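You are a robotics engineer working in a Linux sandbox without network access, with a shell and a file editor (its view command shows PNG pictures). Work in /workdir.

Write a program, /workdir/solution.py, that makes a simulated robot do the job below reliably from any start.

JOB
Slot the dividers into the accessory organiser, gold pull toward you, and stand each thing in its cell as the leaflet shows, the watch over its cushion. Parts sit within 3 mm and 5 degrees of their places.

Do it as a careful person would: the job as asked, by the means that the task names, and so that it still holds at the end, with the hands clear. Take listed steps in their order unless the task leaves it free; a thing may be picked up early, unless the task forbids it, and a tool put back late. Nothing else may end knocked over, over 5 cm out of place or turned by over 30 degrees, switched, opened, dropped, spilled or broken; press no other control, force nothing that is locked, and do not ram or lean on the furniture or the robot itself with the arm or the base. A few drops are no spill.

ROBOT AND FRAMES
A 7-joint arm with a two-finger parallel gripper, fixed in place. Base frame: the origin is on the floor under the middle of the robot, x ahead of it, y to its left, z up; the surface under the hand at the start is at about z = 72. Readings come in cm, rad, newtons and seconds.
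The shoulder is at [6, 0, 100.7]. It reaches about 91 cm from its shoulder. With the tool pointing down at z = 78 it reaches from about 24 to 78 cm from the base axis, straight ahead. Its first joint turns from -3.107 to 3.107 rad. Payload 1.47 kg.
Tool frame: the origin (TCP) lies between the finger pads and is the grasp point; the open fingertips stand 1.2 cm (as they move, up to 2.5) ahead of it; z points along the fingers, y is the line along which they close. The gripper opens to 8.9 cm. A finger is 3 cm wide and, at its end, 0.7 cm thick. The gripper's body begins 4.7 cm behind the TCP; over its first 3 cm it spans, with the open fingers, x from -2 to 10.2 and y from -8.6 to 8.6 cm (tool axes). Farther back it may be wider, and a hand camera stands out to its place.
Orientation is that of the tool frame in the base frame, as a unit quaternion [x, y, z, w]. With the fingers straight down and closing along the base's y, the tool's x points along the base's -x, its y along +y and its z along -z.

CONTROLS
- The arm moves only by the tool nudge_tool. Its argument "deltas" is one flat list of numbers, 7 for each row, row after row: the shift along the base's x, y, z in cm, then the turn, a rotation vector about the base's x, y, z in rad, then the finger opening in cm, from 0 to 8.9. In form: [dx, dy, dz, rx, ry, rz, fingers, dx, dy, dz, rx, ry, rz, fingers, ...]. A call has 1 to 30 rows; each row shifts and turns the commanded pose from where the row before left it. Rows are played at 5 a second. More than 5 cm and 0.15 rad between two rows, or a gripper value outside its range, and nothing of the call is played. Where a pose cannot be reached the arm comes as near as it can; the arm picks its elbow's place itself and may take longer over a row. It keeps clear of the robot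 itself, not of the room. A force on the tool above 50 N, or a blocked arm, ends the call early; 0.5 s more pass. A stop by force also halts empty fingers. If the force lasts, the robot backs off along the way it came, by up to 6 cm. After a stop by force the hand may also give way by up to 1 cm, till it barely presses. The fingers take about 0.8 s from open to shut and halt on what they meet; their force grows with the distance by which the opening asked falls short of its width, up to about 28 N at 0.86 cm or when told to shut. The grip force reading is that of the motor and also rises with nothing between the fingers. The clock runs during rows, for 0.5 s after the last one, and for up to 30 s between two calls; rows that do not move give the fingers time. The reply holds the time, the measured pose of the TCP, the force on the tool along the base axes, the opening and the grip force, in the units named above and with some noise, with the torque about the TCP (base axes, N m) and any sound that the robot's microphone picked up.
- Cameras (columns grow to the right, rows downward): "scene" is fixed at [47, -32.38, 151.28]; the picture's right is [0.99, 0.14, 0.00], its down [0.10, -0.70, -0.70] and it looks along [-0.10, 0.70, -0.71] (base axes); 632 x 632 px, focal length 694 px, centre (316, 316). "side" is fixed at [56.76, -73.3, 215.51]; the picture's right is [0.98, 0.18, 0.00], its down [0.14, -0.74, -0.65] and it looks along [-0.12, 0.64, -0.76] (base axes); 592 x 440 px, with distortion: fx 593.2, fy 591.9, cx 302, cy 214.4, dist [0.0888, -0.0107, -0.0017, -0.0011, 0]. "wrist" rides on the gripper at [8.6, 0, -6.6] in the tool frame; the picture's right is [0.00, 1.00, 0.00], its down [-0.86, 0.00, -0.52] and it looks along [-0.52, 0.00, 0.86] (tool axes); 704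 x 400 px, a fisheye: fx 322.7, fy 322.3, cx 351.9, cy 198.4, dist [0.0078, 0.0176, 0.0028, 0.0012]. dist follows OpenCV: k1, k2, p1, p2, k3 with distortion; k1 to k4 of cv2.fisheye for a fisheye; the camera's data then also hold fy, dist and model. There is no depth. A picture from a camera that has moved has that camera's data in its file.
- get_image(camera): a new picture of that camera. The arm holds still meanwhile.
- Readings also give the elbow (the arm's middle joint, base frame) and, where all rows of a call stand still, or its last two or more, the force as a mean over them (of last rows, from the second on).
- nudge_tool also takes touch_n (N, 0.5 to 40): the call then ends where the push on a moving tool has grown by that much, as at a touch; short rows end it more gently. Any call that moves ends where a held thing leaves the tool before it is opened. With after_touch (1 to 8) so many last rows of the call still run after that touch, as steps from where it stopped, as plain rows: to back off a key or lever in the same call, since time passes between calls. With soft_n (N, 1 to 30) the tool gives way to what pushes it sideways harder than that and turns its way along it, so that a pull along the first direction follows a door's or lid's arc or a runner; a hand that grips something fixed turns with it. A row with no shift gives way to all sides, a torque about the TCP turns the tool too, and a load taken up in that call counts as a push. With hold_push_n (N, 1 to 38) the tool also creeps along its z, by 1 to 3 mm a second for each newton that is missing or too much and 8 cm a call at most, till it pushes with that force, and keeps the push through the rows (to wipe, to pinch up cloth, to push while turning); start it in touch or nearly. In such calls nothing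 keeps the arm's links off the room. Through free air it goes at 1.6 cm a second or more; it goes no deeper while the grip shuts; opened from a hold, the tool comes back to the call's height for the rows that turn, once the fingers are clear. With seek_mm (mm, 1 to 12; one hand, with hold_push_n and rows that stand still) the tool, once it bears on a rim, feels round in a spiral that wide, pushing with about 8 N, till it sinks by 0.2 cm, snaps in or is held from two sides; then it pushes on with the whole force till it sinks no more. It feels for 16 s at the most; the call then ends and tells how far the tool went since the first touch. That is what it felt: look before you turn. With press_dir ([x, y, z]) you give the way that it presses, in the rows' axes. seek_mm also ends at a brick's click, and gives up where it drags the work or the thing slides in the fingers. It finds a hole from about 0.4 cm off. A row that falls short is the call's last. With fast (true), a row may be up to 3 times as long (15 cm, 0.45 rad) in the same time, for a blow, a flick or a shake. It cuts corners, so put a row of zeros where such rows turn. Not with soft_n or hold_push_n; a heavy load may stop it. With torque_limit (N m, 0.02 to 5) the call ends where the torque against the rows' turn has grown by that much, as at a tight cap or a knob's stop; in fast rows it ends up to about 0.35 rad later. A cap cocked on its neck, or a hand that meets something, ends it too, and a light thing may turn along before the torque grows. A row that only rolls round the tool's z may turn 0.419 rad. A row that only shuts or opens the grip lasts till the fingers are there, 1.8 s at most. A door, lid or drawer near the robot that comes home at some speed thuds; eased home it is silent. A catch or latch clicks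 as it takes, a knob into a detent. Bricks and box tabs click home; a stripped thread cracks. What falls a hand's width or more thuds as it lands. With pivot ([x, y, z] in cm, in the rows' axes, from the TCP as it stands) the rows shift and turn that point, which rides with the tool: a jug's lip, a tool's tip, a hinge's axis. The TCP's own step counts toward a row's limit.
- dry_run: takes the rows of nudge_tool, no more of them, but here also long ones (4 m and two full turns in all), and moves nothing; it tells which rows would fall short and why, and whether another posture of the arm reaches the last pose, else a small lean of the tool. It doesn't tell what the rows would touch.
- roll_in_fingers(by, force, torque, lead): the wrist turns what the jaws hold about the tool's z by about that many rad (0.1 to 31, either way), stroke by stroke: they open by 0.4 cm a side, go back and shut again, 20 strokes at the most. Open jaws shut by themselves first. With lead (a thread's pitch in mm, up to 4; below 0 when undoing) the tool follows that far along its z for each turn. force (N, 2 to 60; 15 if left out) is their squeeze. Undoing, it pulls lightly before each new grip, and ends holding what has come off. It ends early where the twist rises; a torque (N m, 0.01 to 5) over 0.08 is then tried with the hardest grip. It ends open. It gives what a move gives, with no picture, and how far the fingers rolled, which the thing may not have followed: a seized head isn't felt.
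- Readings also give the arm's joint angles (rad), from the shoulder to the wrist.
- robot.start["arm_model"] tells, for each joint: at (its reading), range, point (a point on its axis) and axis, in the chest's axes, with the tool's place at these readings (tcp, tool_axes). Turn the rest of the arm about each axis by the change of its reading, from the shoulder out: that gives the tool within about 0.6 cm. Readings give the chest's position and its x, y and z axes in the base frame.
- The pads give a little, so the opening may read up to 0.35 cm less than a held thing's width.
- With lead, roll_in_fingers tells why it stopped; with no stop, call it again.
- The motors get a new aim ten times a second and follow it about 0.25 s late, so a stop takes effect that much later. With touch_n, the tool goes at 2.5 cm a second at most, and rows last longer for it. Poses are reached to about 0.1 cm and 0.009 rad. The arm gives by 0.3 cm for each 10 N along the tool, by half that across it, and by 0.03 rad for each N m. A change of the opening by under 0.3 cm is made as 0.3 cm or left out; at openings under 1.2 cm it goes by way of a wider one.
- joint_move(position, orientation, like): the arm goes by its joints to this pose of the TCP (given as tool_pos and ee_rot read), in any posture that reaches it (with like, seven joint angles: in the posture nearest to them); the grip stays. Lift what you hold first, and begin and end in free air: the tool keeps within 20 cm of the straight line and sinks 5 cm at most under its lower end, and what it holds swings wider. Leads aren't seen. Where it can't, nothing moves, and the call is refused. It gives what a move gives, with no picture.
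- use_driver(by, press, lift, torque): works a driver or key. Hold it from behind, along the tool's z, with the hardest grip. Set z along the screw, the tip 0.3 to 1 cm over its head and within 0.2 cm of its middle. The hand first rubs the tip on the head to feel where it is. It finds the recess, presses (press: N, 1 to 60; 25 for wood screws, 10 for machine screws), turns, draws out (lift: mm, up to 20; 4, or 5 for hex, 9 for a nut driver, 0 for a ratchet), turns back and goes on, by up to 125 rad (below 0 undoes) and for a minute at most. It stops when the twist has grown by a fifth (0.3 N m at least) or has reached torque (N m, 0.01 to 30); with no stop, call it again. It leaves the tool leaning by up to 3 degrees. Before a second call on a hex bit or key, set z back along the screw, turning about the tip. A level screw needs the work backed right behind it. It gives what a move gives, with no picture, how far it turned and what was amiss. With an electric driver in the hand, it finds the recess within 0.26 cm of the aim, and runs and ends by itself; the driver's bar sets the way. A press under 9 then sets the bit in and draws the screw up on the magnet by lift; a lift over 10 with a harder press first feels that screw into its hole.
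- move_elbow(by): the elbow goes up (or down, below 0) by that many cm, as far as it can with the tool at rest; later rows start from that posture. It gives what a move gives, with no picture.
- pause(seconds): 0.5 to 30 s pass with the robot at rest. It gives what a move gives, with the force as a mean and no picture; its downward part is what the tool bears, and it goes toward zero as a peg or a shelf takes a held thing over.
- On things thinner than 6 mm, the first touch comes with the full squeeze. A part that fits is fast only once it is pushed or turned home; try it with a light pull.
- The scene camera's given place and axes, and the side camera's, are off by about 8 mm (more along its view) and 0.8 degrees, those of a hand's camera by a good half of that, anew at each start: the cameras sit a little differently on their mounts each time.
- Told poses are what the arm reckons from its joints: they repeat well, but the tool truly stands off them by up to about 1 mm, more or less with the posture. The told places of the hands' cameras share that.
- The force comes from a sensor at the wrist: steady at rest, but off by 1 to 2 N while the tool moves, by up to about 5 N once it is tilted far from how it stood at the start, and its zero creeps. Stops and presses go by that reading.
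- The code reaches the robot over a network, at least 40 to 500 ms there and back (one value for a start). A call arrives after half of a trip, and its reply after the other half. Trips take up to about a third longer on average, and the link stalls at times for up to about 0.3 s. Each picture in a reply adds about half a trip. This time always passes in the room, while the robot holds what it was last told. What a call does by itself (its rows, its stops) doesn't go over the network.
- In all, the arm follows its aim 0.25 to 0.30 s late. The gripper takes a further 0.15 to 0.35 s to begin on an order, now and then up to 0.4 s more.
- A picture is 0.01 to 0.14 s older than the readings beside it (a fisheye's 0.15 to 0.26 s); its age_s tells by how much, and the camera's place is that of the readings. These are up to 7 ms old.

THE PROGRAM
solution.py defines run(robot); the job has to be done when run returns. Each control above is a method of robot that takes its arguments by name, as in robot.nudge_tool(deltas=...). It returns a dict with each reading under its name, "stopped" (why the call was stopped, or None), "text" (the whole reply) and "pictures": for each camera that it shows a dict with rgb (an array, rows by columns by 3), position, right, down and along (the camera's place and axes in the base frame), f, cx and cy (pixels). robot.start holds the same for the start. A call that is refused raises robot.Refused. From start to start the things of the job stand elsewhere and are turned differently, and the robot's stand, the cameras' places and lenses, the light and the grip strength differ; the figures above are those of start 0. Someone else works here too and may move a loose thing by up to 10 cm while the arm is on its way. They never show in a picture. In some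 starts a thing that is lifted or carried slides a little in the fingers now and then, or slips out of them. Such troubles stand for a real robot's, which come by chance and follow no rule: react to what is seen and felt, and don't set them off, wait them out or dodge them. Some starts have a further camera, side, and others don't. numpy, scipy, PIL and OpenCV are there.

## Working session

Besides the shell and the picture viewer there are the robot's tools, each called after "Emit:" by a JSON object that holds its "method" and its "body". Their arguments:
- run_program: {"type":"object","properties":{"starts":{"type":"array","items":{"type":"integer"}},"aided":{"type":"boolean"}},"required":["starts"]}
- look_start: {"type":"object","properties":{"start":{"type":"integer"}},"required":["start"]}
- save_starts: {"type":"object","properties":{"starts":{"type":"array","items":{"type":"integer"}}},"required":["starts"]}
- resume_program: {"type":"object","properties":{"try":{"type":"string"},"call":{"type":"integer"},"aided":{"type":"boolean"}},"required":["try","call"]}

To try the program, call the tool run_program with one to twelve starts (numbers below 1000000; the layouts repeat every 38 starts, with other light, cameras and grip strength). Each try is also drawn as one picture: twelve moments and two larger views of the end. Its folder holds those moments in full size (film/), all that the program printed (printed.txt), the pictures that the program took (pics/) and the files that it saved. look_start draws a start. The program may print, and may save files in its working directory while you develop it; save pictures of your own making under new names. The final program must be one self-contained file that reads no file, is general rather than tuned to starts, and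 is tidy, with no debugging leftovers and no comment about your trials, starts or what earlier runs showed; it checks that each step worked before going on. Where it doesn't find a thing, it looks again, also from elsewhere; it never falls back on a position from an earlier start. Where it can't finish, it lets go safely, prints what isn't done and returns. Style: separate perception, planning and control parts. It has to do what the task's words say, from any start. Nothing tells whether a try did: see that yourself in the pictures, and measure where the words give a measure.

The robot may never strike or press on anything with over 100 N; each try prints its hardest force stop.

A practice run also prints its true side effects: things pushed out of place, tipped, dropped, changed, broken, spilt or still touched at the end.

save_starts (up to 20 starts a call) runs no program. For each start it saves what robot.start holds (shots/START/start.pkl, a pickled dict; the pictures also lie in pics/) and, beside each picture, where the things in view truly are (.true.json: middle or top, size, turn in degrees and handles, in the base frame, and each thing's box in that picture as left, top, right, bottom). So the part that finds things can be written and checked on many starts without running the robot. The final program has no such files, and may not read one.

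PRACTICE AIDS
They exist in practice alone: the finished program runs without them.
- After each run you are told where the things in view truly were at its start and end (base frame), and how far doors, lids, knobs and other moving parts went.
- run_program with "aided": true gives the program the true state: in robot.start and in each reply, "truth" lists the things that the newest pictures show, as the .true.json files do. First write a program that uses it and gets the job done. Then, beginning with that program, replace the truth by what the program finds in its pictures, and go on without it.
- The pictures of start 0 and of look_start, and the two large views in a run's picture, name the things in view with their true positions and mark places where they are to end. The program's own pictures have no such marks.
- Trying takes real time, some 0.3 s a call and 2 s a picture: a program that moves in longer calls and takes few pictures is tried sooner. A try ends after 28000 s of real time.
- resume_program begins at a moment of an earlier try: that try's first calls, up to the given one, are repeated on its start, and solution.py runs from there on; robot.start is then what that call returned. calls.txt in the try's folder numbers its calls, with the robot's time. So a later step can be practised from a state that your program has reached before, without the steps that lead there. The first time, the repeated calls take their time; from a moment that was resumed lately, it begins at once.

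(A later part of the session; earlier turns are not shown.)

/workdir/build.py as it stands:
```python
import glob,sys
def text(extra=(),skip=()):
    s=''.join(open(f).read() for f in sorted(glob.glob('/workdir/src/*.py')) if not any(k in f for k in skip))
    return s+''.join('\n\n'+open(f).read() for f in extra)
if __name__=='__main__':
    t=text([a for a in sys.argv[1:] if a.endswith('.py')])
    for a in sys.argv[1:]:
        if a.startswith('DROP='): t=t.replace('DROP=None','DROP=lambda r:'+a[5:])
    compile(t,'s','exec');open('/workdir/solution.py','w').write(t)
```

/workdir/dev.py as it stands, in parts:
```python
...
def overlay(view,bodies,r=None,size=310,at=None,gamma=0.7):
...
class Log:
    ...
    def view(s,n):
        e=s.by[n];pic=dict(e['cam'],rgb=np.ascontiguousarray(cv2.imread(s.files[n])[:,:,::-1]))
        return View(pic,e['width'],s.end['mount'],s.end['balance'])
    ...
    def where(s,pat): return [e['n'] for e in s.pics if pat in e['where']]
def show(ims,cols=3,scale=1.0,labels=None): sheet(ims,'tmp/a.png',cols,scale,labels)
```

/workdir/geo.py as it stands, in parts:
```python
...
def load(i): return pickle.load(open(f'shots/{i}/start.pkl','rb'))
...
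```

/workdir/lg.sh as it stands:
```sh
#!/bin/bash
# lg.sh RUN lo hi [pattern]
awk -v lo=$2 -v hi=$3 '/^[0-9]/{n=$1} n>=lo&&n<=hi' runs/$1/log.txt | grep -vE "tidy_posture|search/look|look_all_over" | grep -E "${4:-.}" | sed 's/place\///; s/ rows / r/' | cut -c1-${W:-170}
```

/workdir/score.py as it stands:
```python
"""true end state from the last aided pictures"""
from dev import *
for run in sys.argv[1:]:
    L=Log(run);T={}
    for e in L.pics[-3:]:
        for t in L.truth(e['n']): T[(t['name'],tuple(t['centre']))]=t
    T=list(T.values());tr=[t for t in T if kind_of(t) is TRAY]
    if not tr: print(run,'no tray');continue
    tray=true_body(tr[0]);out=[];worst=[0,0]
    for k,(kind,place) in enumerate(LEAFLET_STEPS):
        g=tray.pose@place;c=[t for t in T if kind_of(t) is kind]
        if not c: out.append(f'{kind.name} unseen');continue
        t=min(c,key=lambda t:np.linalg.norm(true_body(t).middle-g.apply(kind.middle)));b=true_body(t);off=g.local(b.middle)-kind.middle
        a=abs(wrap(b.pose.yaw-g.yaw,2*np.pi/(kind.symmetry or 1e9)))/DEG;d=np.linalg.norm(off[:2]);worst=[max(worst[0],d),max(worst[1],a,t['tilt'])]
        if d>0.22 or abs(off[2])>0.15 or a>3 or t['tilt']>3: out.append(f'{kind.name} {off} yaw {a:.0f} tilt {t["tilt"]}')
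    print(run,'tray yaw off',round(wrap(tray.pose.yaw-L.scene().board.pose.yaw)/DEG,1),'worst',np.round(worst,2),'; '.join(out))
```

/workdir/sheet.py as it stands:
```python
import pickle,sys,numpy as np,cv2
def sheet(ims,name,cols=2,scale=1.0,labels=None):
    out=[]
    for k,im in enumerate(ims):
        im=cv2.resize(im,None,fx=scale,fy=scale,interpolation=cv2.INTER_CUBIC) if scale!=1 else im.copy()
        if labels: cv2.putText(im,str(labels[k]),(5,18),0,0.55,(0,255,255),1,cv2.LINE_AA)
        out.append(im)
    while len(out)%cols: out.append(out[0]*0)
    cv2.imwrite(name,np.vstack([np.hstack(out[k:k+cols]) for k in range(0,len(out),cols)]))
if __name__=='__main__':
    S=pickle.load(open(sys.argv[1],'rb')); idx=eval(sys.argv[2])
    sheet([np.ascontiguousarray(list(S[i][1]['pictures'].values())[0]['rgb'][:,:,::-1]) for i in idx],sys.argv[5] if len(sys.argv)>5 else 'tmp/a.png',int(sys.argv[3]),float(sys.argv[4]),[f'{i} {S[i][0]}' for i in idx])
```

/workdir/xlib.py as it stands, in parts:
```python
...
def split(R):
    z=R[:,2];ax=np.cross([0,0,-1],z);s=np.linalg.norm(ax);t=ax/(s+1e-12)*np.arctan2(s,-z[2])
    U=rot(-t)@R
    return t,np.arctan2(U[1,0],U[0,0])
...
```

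Emit:
{"method": "run_program", "body": {"starts": [0,2,3,9,12,13], "aided": true}}

```text
start 0: the program ran to its end; ended at 501 s after 249 calls; force stops 0; side effects: none; picture: runs/017_start0/film.png
truly, at the start (base frame, cm): accessory organiser middle [35.7, 53.8, 75.0], turned 44.0 degrees; long divider middle [5.3, 59.0, 74.4], turned -45.0 degrees; short divider middle [9.9, 63.6, 74.4], turned -45.0 degrees; long divider middle [14.5, 68.2, 74.4], turned -45.0 degrees; short divider middle [19.1, 72.8, 74.4], turned -45.0 degrees; coiled tan belt middle [48.7, 22.6, 74.9], turned -124.0 degrees; amber scent bottle middle [43.0, 36.0, 76.5], turned 10.0 degrees; coiled navy belt middle [62.6, 22.2, 74.9], turned -40.0 degrees; red nail varnish middle [39.2, 16.5, 76.5], turned 7.0 degrees; watch cushion middle [52.0, 7.6, 75.9], turned 62.0 degrees; white nail varnish middle [64.5, 33.2, 76.5], turned 161.0 degrees; purple ring case middle [64.4, 13.1, 74.7], turned -159.0 degrees; green balm pot middle [32.7, 20.6, 74.9], turned 86.0 degrees; teal ring case middle [63.4, 41.8, 74.7], turned 5.0 degrees; gold bangle watch middle [45.2, 11.2, 73.8], turned -54.0 degrees; blue felt board middle [32.2, 46.3, 73.0], turned -45.0 degrees
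truly, at the end (base frame, cm): accessory organiser middle [30.8, 48.0, 75.0], turned -45.0 degrees; long divider middle [29.0, 46.3, 75.7], turned -45.0 degrees; short divider middle [21.3, 56.2, 76.6], turned -94.0 degrees; long divider middle [33.5, 50.6, 75.7], turned -45.0 degrees; short divider middle [19.8, 70.5, 75.2], turned -36.0 degrees; coiled tan belt middle [48.7, 22.6, 74.9], turned -124.0 degrees; amber scent bottle middle [43.0, 36.0, 76.5], turned 10.0 degrees; coiled navy belt middle [62.6, 22.2, 74.9], turned -40.0 degrees; red nail varnish middle [39.2, 16.5, 76.5], turned 7.0 degrees; watch cushion middle [52.0, 7.6, 75.9], turned 62.0 degrees; white nail varnish middle [64.5, 33.2, 76.5], turned 161.0 degrees; purple ring case middle [64.4, 13.1, 74.7], turned -159.0 degrees; green balm pot middle [32.7, 20.6, 74.9], turned 86.0 degrees; teal ring case middle [63.4, 41.8, 74.7], turned 5.0 degrees; gold bangle watch middle [45.2, 11.2, 73.8], turned -54.0 degrees; blue felt board middle [32.1, 46.3, 73.0], turned -45.0 degrees
<drop short divider 140> [143] it slipped out of the fingers
short divider [-23.7   7.5   2.3] yaw 9 tilt 5
<drop short divider 201> [204] it slipped out of the fingers
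short divider [-12.5  -1.5   3.7] yaw -49 tilt 71
calls 249 time 500 cpu 42

start 2: the program ran to its end; ended at 496 s after 284 calls; force stops 0; side effects: none; picture: runs/017_start2/film.png
truly, at the start (base frame, cm): accessory organiser middle [28.9, 43.0, 75.0], turned -45.0 degrees; long divider middle [1.7, 55.5, 74.4], turned -45.0 degrees; short divider middle [6.3, 60.1, 74.4], turned -45.0 degrees; long divider middle [10.9, 64.7, 74.4], turned -45.0 degrees; short divider middle [15.5, 69.3, 74.4], turned -45.0 degrees; coiled tan belt middle [47.9, 17.5, 74.9], turned 150.0 degrees; amber scent bottle middle [59.3, 30.5, 76.5], turned -55.0 degrees; coiled navy belt middle [51.8, 34.9, 74.9], turned 113.0 degrees; red nail varnish middle [32.6, 12.4, 75.6], turned -133.0 degrees; watch cushion middle [39.2, 31.4, 75.9], turned -36.0 degrees; white nail varnish middle [65.5, 25.5, 76.5], turned -90.0 degrees; purple ring case middle [64.1, 16.7, 75.2], turned 162.0 degrees; green balm pot middle [56.6, 19.6, 75.2], turned 71.0 degrees; teal ring case middle [66.6, 40.1, 74.3], turned -83.0 degrees; gold bangle watch middle [44.5, 3.4, 73.8], turned 94.0 degrees; blue felt board middle [28.6, 42.8, 73.0], turned -45.0 degrees
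truly, at the end (base frame, cm): accessory organiser middle [28.9, 43.0, 75.0], turned -45.0 degrees; long divider middle [29.9, 47.6, 76.1], turned 151.0 degrees; short divider middle [25.1, 47.5, 77.3], turned -109.0 degrees; long divider middle [21.3, 47.2, 77.0], turned 146.0 degrees; short divider middle [17.0, 70.9, 73.7], turned -48.0 degrees; coiled tan belt middle [47.9, 17.5, 74.9], turned 150.0 degrees; amber scent bottle middle [59.3, 30.5, 76.5], turned -55.0 degrees; coiled navy belt middle [51.8, 34.9, 74.9], turned 113.0 degrees; red nail varnish middle [32.6, 12.4, 75.6], turned -133.0 degrees; watch cushion middle [39.2, 31.4, 75.9], turned -36.0 degrees; white nail varnish middle [65.5, 25.5, 76.5], turned -90.0 degrees; purple ring case middle [64.1, 16.7, 75.2], turned 162.0 degrees; green balm pot middle [56.6, 19.6, 75.2], turned 71.0 degrees; teal ring case middle [66.6, 40.1, 74.3], turned -83.0 degrees; gold bangle watch middle [44.5, 3.4, 73.8], turned 94.0 degrees; blue felt board middle [28.6, 42.8, 73.0], turned -45.0 degrees
<drop long divider 55> [58] it slipped out of the fingers
long divider [-2.2  1.9  4.4] yaw -164 tilt 10
<drop long divider 108> [111] it slipped out of the fingers
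long divider [-2.6  3.4  3.2] yaw -164 tilt 86
long divider [-8.4 -3.   4.1] yaw -169 tilt 87
[182] it slipped out of the fingers
short divider [-28.2  10.8   0.8] yaw -3 tilt 109
<drop short divider 244> [247] it slipped out of the fingers
short divider [-5.9 -0.1  4.4] yaw -64 tilt 100
calls 284 time 495 cpu 32

start 3: the program ran to its end; ended at 618 s after 367 calls; force stops 0; side effects: none; picture: runs/017_start3/film.png
truly, at the start (base frame, cm): accessory organiser middle [26.8, 44.4, 75.0], turned -132.0 degrees; long divider middle [-1.8, 59.0, 74.4], turned -45.0 degrees; short divider middle [2.8, 63.6, 74.4], turned -45.0 degrees; long divider middle [7.4, 68.2, 74.4], turned -45.0 degrees; short divider middle [12.0, 72.8, 74.4], turned -45.0 degrees; coiled tan belt middle [40.4, 8.4, 74.9], turned -145.0 degrees; amber scent bottle middle [60.2, 29.1, 76.5], turned -2.0 degrees; coiled navy belt middle [52.6, 40.9, 74.9], turned 38.0 degrees; red nail varnish middle [59.9, 47.5, 75.6], turned 121.0 degrees; watch cushion middle [38.2, 28.2, 75.9], turned 174.0 degrees; white nail varnish middle [49.4, -0.1, 75.6], turned 175.0 degrees; purple ring case middle [56.0, 10.3, 74.3], turned -60.0 degrees; green balm pot middle [51.5, 25.8, 75.2], turned -60.0 degrees; teal ring case middle [57.6, 21.3, 75.2], turned -51.0 degrees; gold bangle watch middle [37.7, 16.8, 73.8], turned -45.0 degrees; blue felt board middle [25.1, 46.3, 73.0], turned -45.0 degrees
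truly, at the end (base frame, cm): accessory organiser middle [25.4, 46.7, 75.0], turned -45.0 degrees; long divider middle [4.2, 57.4, 73.1], turned -44.0 degrees; short divider middle [8.4, 59.5, 74.2], turned -66.0 degrees; long divider middle [10.9, 63.0, 74.0], turned -59.0 degrees; short divider middle [15.8, 60.3, 76.2], turned -9.0 degrees; coiled tan belt middle [40.4, 8.4, 74.9], turned -145.0 degrees; amber scent bottle middle [60.2, 29.1, 76.5], turned -2.0 degrees; coiled navy belt middle [52.6, 40.9, 74.9], turned 38.0 degrees; red nail varnish middle [59.9, 47.5, 75.6], turned 121.0 degrees; watch cushion middle [38.2, 28.2, 75.9], turned 174.0 degrees; white nail varnish middle [49.4, -0.1, 75.6], turned 175.0 degrees; purple ring case middle [56.0, 10.3, 74.3], turned -60.0 degrees; green balm pot middle [51.5, 25.8, 75.2], turned -60.0 degrees; teal ring case middle [57.6, 21.3, 75.2], turned -51.0 degrees; gold bangle watch middle [37.7, 16.8, 73.8], turned -45.0 degrees; blue felt board middle [25.1, 46.4, 73.0], turned -45.0 degrees
[42] tray: it has moved
<drop long divider 120> [123] it slipped out of the fingers
long divider [-21.4   2.4   2.6] yaw 0 tilt 0
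<drop long divider 189> [192] it slipped out of the fingers
long divider [-22.5  -8.2   0.2] yaw 1 tilt 90
<drop short divider 248> [251] it slipped out of the fingers
short divider [-20.7  -3.1   1.7] yaw -27 tilt 3
<drop short divider 305> [308] it slipped out of the fingers
long divider [-21.7   0.5   1.1] yaw -14 tilt 127
short divider [-16.4   2.1   3.3] yaw 36 tilt 83
calls 367 time 617 cpu 44

start 9: the program ran to its end; ended at 503 s after 320 calls; force stops 0; side effects: none; picture: runs/017_start9/film.png
truly, at the start (base frame, cm): accessory organiser middle [46.9, 6.8, 75.0], turned 2.0 degrees; long divider middle [35.5, 33.0, 74.4], turned -90.0 degrees; short divider middle [42.0, 33.0, 74.4], turned -90.0 degrees; long divider middle [48.5, 33.0, 74.4], turned -90.0 degrees; short divider middle [55.0, 33.0, 74.4], turned -90.0 degrees; coiled tan belt middle [33.7, -33.5, 74.9], turned -147.0 degrees; amber scent bottle middle [56.3, -11.2, 76.5], turned 25.0 degrees; coiled navy belt middle [33.4, -14.2, 74.9], turned 136.0 degrees; red nail varnish middle [44.3, -16.8, 76.5], turned -9.0 degrees; watch cushion middle [34.1, -45.2, 75.0], turned 82.0 degrees; white nail varnish middle [52.3, -30.8, 76.5], turned 175.0 degrees; purple ring case middle [40.9, -11.0, 75.2], turned -83.0 degrees; green balm pot middle [60.1, -30.9, 75.2], turned -81.0 degrees; teal ring case middle [54.7, -22.0, 75.2], turned 96.0 degrees; gold bangle watch middle [43.3, -32.6, 73.8], turned -47.0 degrees; blue felt board middle [45.5, 5.0, 73.0], turned -90.0 degrees
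truly, at the end (base frame, cm): accessory organiser middle [45.8, 7.1, 75.0], turned -90.0 degrees; long divider middle [37.9, 26.9, 76.7], turned -89.0 degrees; short divider middle [43.5, 26.1, 74.4], turned -117.0 degrees; long divider middle [47.9, 21.5, 76.3], turned -92.0 degrees; short divider middle [50.0, 26.0, 75.3], turned -168.0 degrees; coiled tan belt middle [33.7, -33.5, 74.9], turned -147.0 degrees; amber scent bottle middle [56.3, -11.2, 76.5], turned 25.0 degrees; coiled navy belt middle [33.4, -14.2, 74.9], turned 136.0 degrees; red nail varnish middle [44.3, -16.8, 76.5], turned -9.0 degrees; watch cushion middle [34.1, -45.2, 75.0], turned 82.0 degrees; white nail varnish middle [52.3, -30.8, 76.5], turned 175.0 degrees; purple ring case middle [40.9, -11.0, 75.2], turned -83.0 degrees; green balm pot middle [60.1, -30.9, 75.2], turned -81.0 degrees; teal ring case middle [54.7, -22.0, 75.2], turned 96.0 degrees; gold bangle watch middle [43.3, -32.6, 73.8], turned -47.0 degrees; blue felt board middle [45.5, 5.0, 73.0], turned -90.0 degrees
<drop long divider 79> [82] it slipped out of the fingers
long divider [-14.    1.5   3.3] yaw 0 tilt 90
<drop long divider 140> [143] it slipped out of the fingers
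long divider [-19.8  -8.5   3.7] yaw 1 tilt 13
<drop short divider 211> [214] it slipped out of the fingers
short divider [-19.   -2.9   1.4] yaw -27 tilt 0
<drop short divider 274> [277] it slipped out of the fingers
short divider [-18.9   3.6   2.3] yaw -78 tilt 101
calls 320 time 503 cpu 38

start 12: the program ran to its end; ended at 577 s after 310 calls; force stops 0; side effects: none; picture: runs/017_start12/film.png
truly, at the start (base frame, cm): accessory organiser middle [26.4, 50.0, 75.0], turned 41.0 degrees; long divider middle [-1.5, 60.0, 74.4], turned -45.0 degrees; short divider middle [3.1, 64.6, 74.4], turned -45.0 degrees; long divider middle [7.7, 69.1, 74.4], turned -45.0 degrees; short divider middle [12.3, 73.7, 74.4], turned -45.0 degrees; coiled tan belt middle [57.6, 15.0, 74.6], turned -19.0 degrees; amber scent bottle middle [53.6, 39.5, 76.5], turned 59.0 degrees; coiled navy belt middle [35.0, 27.0, 74.9], turned -68.0 degrees; red nail varnish middle [50.7, 4.1, 75.6], turned -137.0 degrees; watch cushion middle [21.9, 23.5, 75.4], turned -37.0 degrees; white nail varnish middle [32.8, 11.9, 75.6], turned 116.0 degrees; purple ring case middle [45.1, 12.5, 75.2], turned -146.0 degrees; green balm pot middle [45.0, 42.6, 75.2], turned 19.0 degrees; teal ring case middle [37.2, 18.5, 75.2], turned -69.0 degrees; gold bangle watch middle [57.6, 26.8, 73.8], turned 108.0 degrees; blue felt board middle [25.3, 47.2, 73.0], turned -45.0 degrees
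truly, at the end (base frame, cm): accessory organiser middle [25.0, 48.0, 75.0], turned -45.0 degrees; long divider middle [20.4, 45.9, 76.0], turned -45.0 degrees; short divider middle [10.7, 62.1, 73.1], turned -56.0 degrees; long divider middle [13.8, 66.1, 75.3], turned -46.0 degrees; short divider middle [12.3, 71.8, 73.9], turned -45.0 degrees; coiled tan belt middle [57.6, 15.0, 74.6], turned -19.0 degrees; amber scent bottle middle [53.6, 39.5, 76.5], turned 59.0 degrees; coiled navy belt middle [35.0, 27.0, 74.9], turned -68.0 degrees; red nail varnish middle [50.7, 4.1, 75.6], turned -137.0 degrees; watch cushion middle [21.9, 23.5, 75.4], turned -37.0 degrees; white nail varnish middle [32.8, 11.9, 75.6], turned 116.0 degrees; purple ring case middle [45.1, 12.5, 75.2], turned -146.0 degrees; green balm pot middle [45.0, 42.6, 75.2], turned 19.0 degrees; teal ring case middle [37.2, 18.5, 75.2], turned -69.0 degrees; gold bangle watch middle [57.6, 26.8, 73.8], turned 108.0 degrees; blue felt board middle [25.3, 47.2, 73.0], turned -45.0 degrees
<drop long divider 69> [72] it slipped out of the fingers
long divider [-21.2   2.5   3.5] yaw -1 tilt 12
<drop long divider 126> [129] it slipped out of the fingers
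long divider [-2.1 -5.4  3. ] yaw 0 tilt 90
<drop short divider 193> [196] it slipped out of the fingers
short divider [-20.2  -0.8   0.1] yaw -11 tilt 90
long divider [-20.8   4.3   2.3] yaw -1 tilt 90
<drop short divider 266> [269] it slipped out of the fingers
short divider [-25.9   7.2   0.9] yaw 0 tilt 125
calls 310 time 576 cpu 38

start 13: the program ran to its end; ended at 561 s after 310 calls; force stops 0; side effects: none; picture: runs/017_start13/film.png
truly, at the start (base frame, cm): accessory organiser middle [48.0, 18.5, 75.0], turned 21.0 degrees; long divider middle [37.5, 44.4, 74.4], turned -90.0 degrees; short divider middle [44.0, 44.4, 74.4], turned -90.0 degrees; long divider middle [50.5, 44.4, 74.4], turned -90.0 degrees; short divider middle [57.0, 44.4, 74.4], turned -90.0 degrees; coiled tan belt middle [47.1, -20.3, 74.9], turned -135.0 degrees; amber scent bottle middle [43.3, -12.8, 76.5], turned -161.0 degrees; coiled navy belt middle [29.4, 0.0, 74.5], turned 180.0 degrees; red nail varnish middle [50.5, -9.4, 76.5], turned 101.0 degrees; watch cushion middle [32.7, -13.1, 75.9], turned -73.0 degrees; white nail varnish middle [44.1, -35.4, 75.6], turned 146.0 degrees; purple ring case middle [55.6, -25.7, 75.2], turned 27.0 degrees; green balm pot middle [43.3, -1.7, 75.2], turned 8.0 degrees; teal ring case middle [51.4, -0.6, 75.2], turned -47.0 degrees; gold bangle watch middle [65.6, -20.6, 73.5], turned 68.0 degrees; blue felt board middle [47.5, 16.4, 73.0], turned -90.0 degrees
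truly, at the end (base frame, cm): accessory organiser middle [47.8, 17.6, 75.0], turned -90.0 degrees; long divider middle [38.7, 42.2, 74.4], turned -90.0 degrees; short divider middle [48.2, 16.7, 77.2], turned -171.0 degrees; long divider middle [44.1, 27.0, 77.2], turned -76.0 degrees; short divider middle [57.0, 44.3, 74.4], turned -90.0 degrees; coiled tan belt middle [47.1, -20.3, 74.9], turned -135.0 degrees; amber scent bottle middle [43.3, -12.8, 76.5], turned -161.0 degrees; coiled navy belt middle [29.4, 0.0, 74.5], turned 180.0 degrees; red nail varnish middle [50.5, -9.4, 76.5], turned 101.0 degrees; watch cushion middle [32.7, -13.0, 75.9], turned -74.0 degrees; white nail varnish middle [44.1, -35.4, 75.6], turned 146.0 degrees; purple ring case middle [55.6, -25.7, 75.2], turned 27.0 degrees; green balm pot middle [43.4, -1.7, 75.2], turned 8.0 degrees; teal ring case middle [51.5, -0.6, 75.2], turned -47.0 degrees; gold bangle watch middle [65.6, -20.6, 73.5], turned 68.0 degrees; blue felt board middle [47.6, 16.4, 73.0], turned -90.0 degrees
<drop long divider 77> [80] it slipped out of the fingers
long divider [-24.6  -9.7   1.5] yaw 0 tilt 0
<drop long divider 136> [139] it slipped out of the fingers
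long divider [-9.4 -4.4  4.3] yaw 14 tilt 97
[208] it slipped out of the fingers
short divider [-26.7   8.6   1.5] yaw 0 tilt 0
<drop short divider 266> [269] it slipped out of the fingers
short divider [ 0.9 -0.3  4.3] yaw -81 tilt 10
calls 310 time 561 cpu 35
```

```bash
cd /workdir; W=200 ./lg.sh 017_start2 172 183; W=200 ./lg.sh 017_start13 198 209;  W=200 ./lg.sh 017_start3 36 43; cat > v6.py <<'E'
from dev import *
ims=[];lab=[]
for run in sorted(glob.glob('runs/017_*')):
    L=Log(run);ns=L.where('closeup')
    groups=np.split(ns,np.flatnonzero(np.diff(ns)>12)+1)
    for g in groups:
        v=L.view(int(g[0]));ims.append(overlay(v,[],None,0.56));lab.append(f'{run[9:]} {g[0]}')
show(ims,4,1.0,lab)
E
python3 v6.py
```

```text
173 312s take/travel r14 p 15.52 69.16 83.26 F 0.3 -0.2 -0.2 M 0.02 0.04 0.01 w 8.88 g 0 
175 314s take/grip r1 p 15.55 69.16 83.28 F 0.4 -0.2 -0.2 M 0.00 0.06 0.01 w 2.60 g 0 
176 316s take/feel r6 p 15.54 69.15 80.41 F 0.4 -0.3 -0.1 M 0.03 0.07 0.01 w 2.60 g 0 
177 320s take/feel r14 p 15.57 69.15 76.35 F 0.3 0.0 -0.1 M 0.00 0.02 0.02 w 2.60 g 0 
178 321s take/grip r1 p 15.57 69.16 76.37 F 0.6 0.1 0.0 M 0.00 0.03 0.03 w 0.39 g 26 
180 324s go r6 p 15.52 69.18 78.40 F 0.4 -0.1 -0.2 M 0.00 0.05 0.00 w 0.39 g 26 
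181 325s go r4 p 15.51 69.20 85.34 F 0.1 -0.3 0.0 M 0.03 0.02 -0.01 w 0.00 g 21 STOP 4: the held thing left the tool
182 327s go/check_load r3 p 15.51 69.19 85.33 F 0.1 -0.3 -0.2 M 0.04 0.01 -0.01 w 0.00 g 21 
    # lose short divider (0.0s)
    # TROUBLE ('it slipped out of the fingers',)
183 328s come_clear/go r1 p 15.51 69.20 85.34 F 0.1 -0.3 -0.1 M 0.02 0.02 -0.01 w 0.00 g 21 
199 370s take/travel r14 p 57.06 44.50 83.32 F -0.5 0.2 0.1 M -0.02 -0.09 0.00 w 8.88 g 0 
201 372s take/grip r1 p 57.05 44.50 83.31 F -0.3 0.2 0.1 M -0.03 -0.05 0.00 w 2.56 g 0 
202 374s take/feel r6 p 57.12 44.45 80.46 F 0.0 0.2 -0.2 M -0.02 -0.01 0.00 w 2.56 g 0 
203 378s take/feel r14 p 57.11 44.52 76.56 F -0.6 0.3 0.3 M -0.03 -0.10 0.00 w 2.56 g 0 
204 380s take/grip r1 p 57.08 44.53 76.58 F -0.8 0.2 0.1 M -0.03 -0.01 0.00 w 0.41 g 20 
206 382s go r5 p 57.06 44.46 78.53 F -0.3 0.2 -0.3 M -0.03 -0.04 -0.01 w 0.41 g 20 
207 384s go r4 p 57.01 44.44 85.30 F -0.4 0.3 -0.3 M -0.04 -0.06 0.00 w 0.00 g 18 STOP 4: the held thing left the tool
208 385s go/check_load r3 p 57.03 44.43 85.31 F -0.4 0.3 0.0 M -0.04 -0.06 0.00 w 0.00 g 18 
    # lose short divider (0.0s)
    # TROUBLE ('it slipped out of the fingers',)
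209 386s come_clear/go r1 p 57.03 44.43 85.31 F -0.3 0.1 -0.4 M -0.01 -0.04 0.00 w 0.00 g 18 
37 86s face_organiser/measure_tray/look/travel r7 p 36.83 40.87 91.34 F -0.1 -0.2 0.1 M 0.02 -0.02 0.01 w 8.88 g 0 
39 88s face_organiser/measure_tray/look/travel r6 p 23.04 39.73 91.74 F -0.1 -0.4 0.0 M 0.06 -0.03 0.02 w 8.88 g 0 
    # refit organiser True score 0.93 mid [27.34, 44.07, 74.99] yaw -131.8 tilt 0.0 (0.2s)
41 96s face_organiser/turn_organiser/take/travel r13 p 34.37 51.95 83.26 F -0.1 -0.1 0.0 M 0.01 -0.01 0.01 w 8.88 g 0 
    # TROUBLE ('it has moved',)
43 97s come_clear/go r2 p 34.34 51.96 84.77 F -0.4 -0.2 0.0 M 0.01 -0.06 0.01 w 8.88 g 0 
```

View /workdir/tmp/a.png

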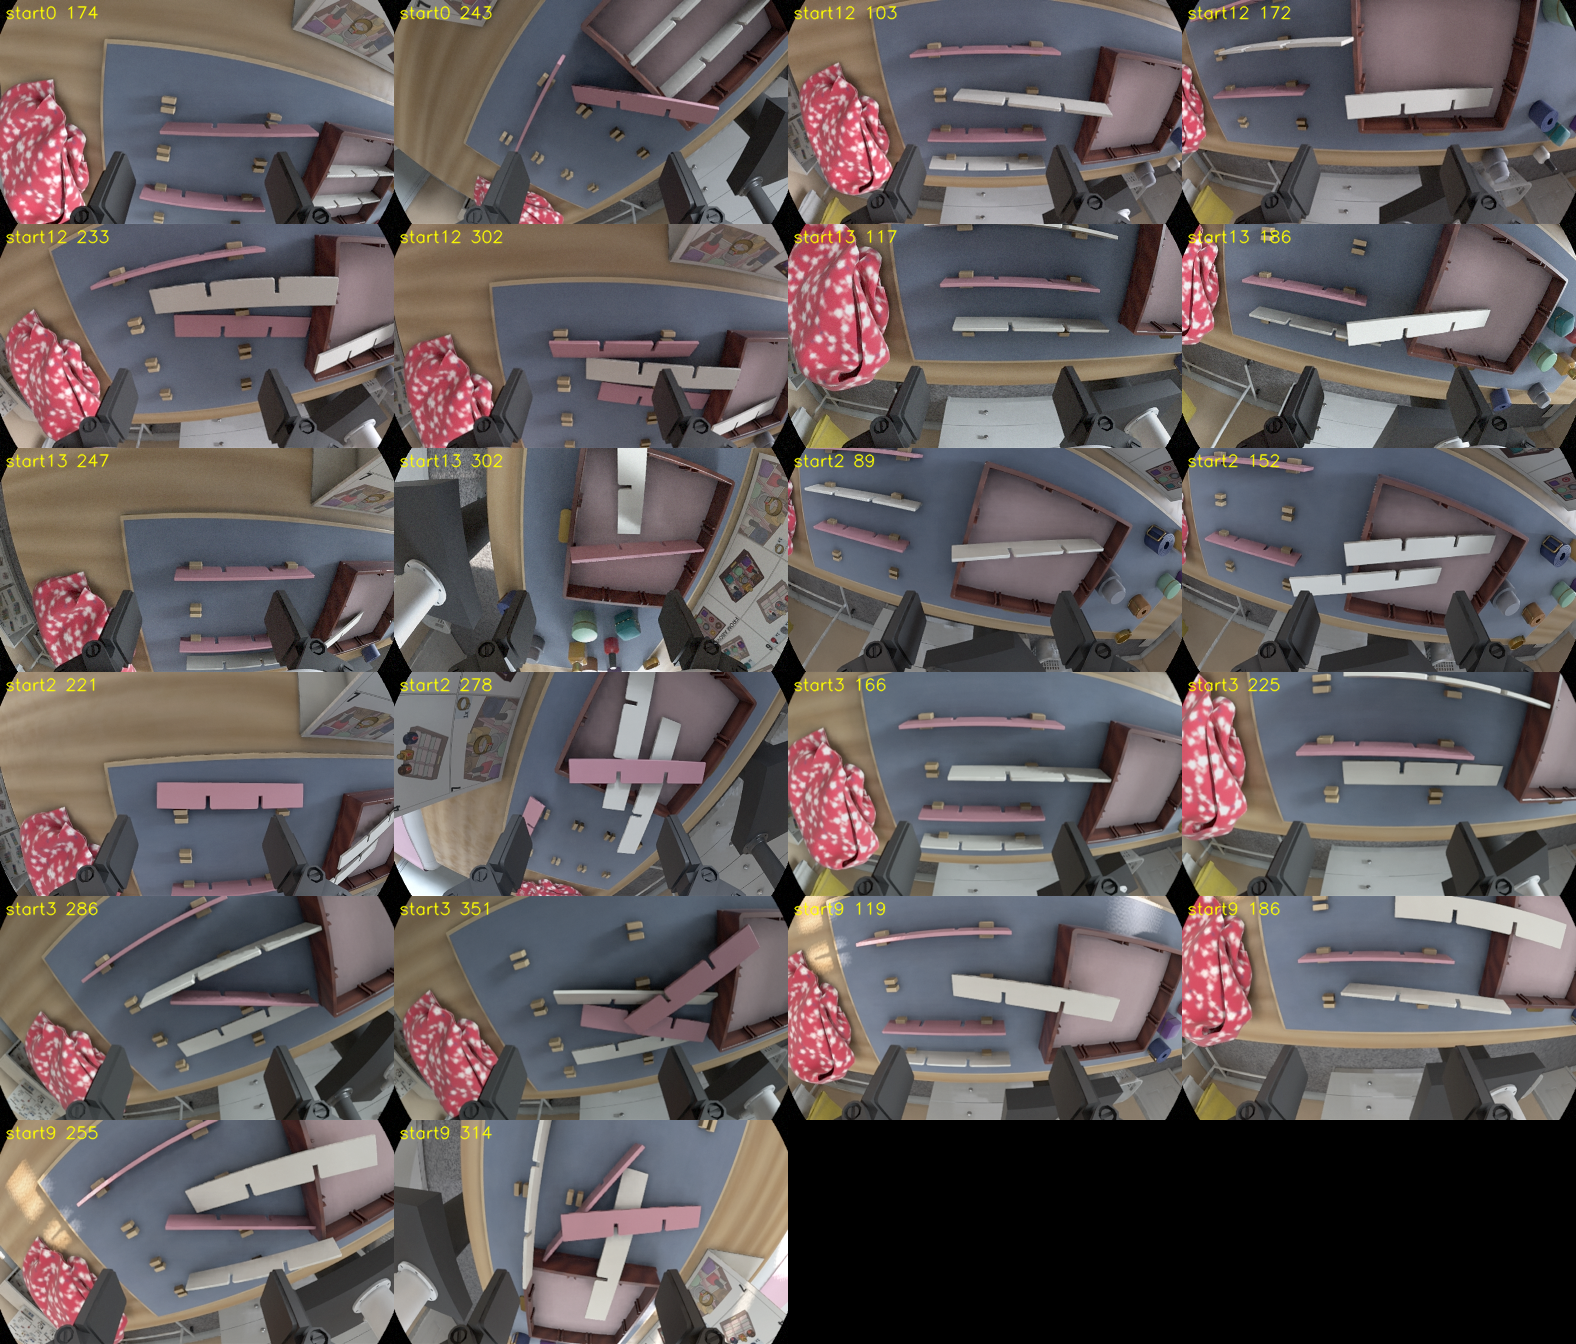

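```bash
cd /workdir; cp -r src tmp/src_015; python3 score.py 015_start100 015_start101 015_start102; W=150 ./lg.sh 017_start3 43 60 "#"; python3 - <<'E'
import json,glob,collections
C=collections.Counter()
for d in glob.glob('shots/*'):
    seen=set()
    for f in glob.glob(d+'/pics/*.true.json'):
        J=json.load(open(f));J=J if isinstance(J,list) else J.get('things',J)
        for t in J:
            if isinstance(t,dict) and t.get('tilt',0)>40: seen.add((t['name'],t['tilt']//10*10))
    C.update(seen)
print(C)
E
grep -h "refit.*tilt [0-9][0-9]" runs/015*/log.txt | awk '{k=$3" "$4; t=$(NF-1); if (t>30) print k, t}' | uniq | awk '{printf "%s; ", $0}'; cat t9.py | head -30
```

```text
015_start100 tray yaw off 0.1 worst [26.85 94.  ] white varnish [ 16.8  -10.95  -3.27] yaw 0 tilt 94; watch [ 22.58 -14.53  -4.48] yaw 61 tilt 0
015_start101 tray yaw off 0.3 worst [0.17 1.  ] 
015_start102 tray yaw off 0.9 worst [27.86 96.  ] scent bottle [25.13 12.01 -3.48] yaw 31 tilt 96; watch cushion [-0.49  0.06  0.03] yaw 0 tilt 0; teal ring case [-0.29  0.13  0.03] yaw 0 tilt 0; watch [-0.3   0.01  0.02] yaw 1 tilt 0
    # refit organiser False score 0.93 mid [27.34, 44.07, 74.99] yaw -131.8 tilt 0.0 (0.2s)
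    # lose organiser (0.0s)
Counter({('amber scent bottle', 90): 3, ('white nail varnish', 90): 3, ('red nail varnish', 90): 2, ('amber scent bottle', 60): 1, ('teal ring case', 90): 1})
white varnish 95.5; white varnish 95.4; white varnish 95.3; white varnish 95.4; white varnish 95.3; purple ring 89.9; balm pot 86.7; balm pot 86.6; teal ring 90.1; scent bottle 67.0; scent bottle 67.4; scent bottle 67.1; scent bottle 63.9; scent bottle 63.8; scent bottle 64.1; scent bottle 63.8; white varnish 95.2; balm pot 88.6; scent bottle 98.0; scent bottle 97.1; scent bottle 98.1; scent bottle 98.0; scent bottle 98.5; scent bottle 97.3; scent bottle 97.7; purple ring 88.8; scent bottle 97.6; scent bottle 97.4; scent bottle 97.3; scent bottle 97.4; scent bottle 98.2; scent bottle 97.3; scent bottle 97.8; scent bottle 97.7; from dev import *
order=[TRAY]+[k for k,_ in LEAFLET_STEPS]
order=order[:5]+sorted(order[5:],key=lambda k:k.solids[0].material in('white','grey'))
for run in sys.argv[1:] or RUNS:
    st,V,cloud,truth,B=prepared(run);t0=time.time()
    L=find_leaflet(V,cloud,B)
    print(run,'leaflet',B.pose.local(L.pose.p),round(wrap(L.pose.yaw-B.pose.yaw)/DEG,1),round(L.score,2))
    F=Finder(V,B);found=[L];out=''
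    for k in order:
        b=F.find(k,found);found.append(b)
        d=min(err(b,o) for o in truth if o.kind is k)
        out+=f' {b.score:.2f}'
        if d[0]>0.45 or d[1]>4 or abs(d[2])>5: print('   ',k.name,np.round(d,1),round(b.score,2))
    print('  ',out,round(time.time()-t0,1))
```

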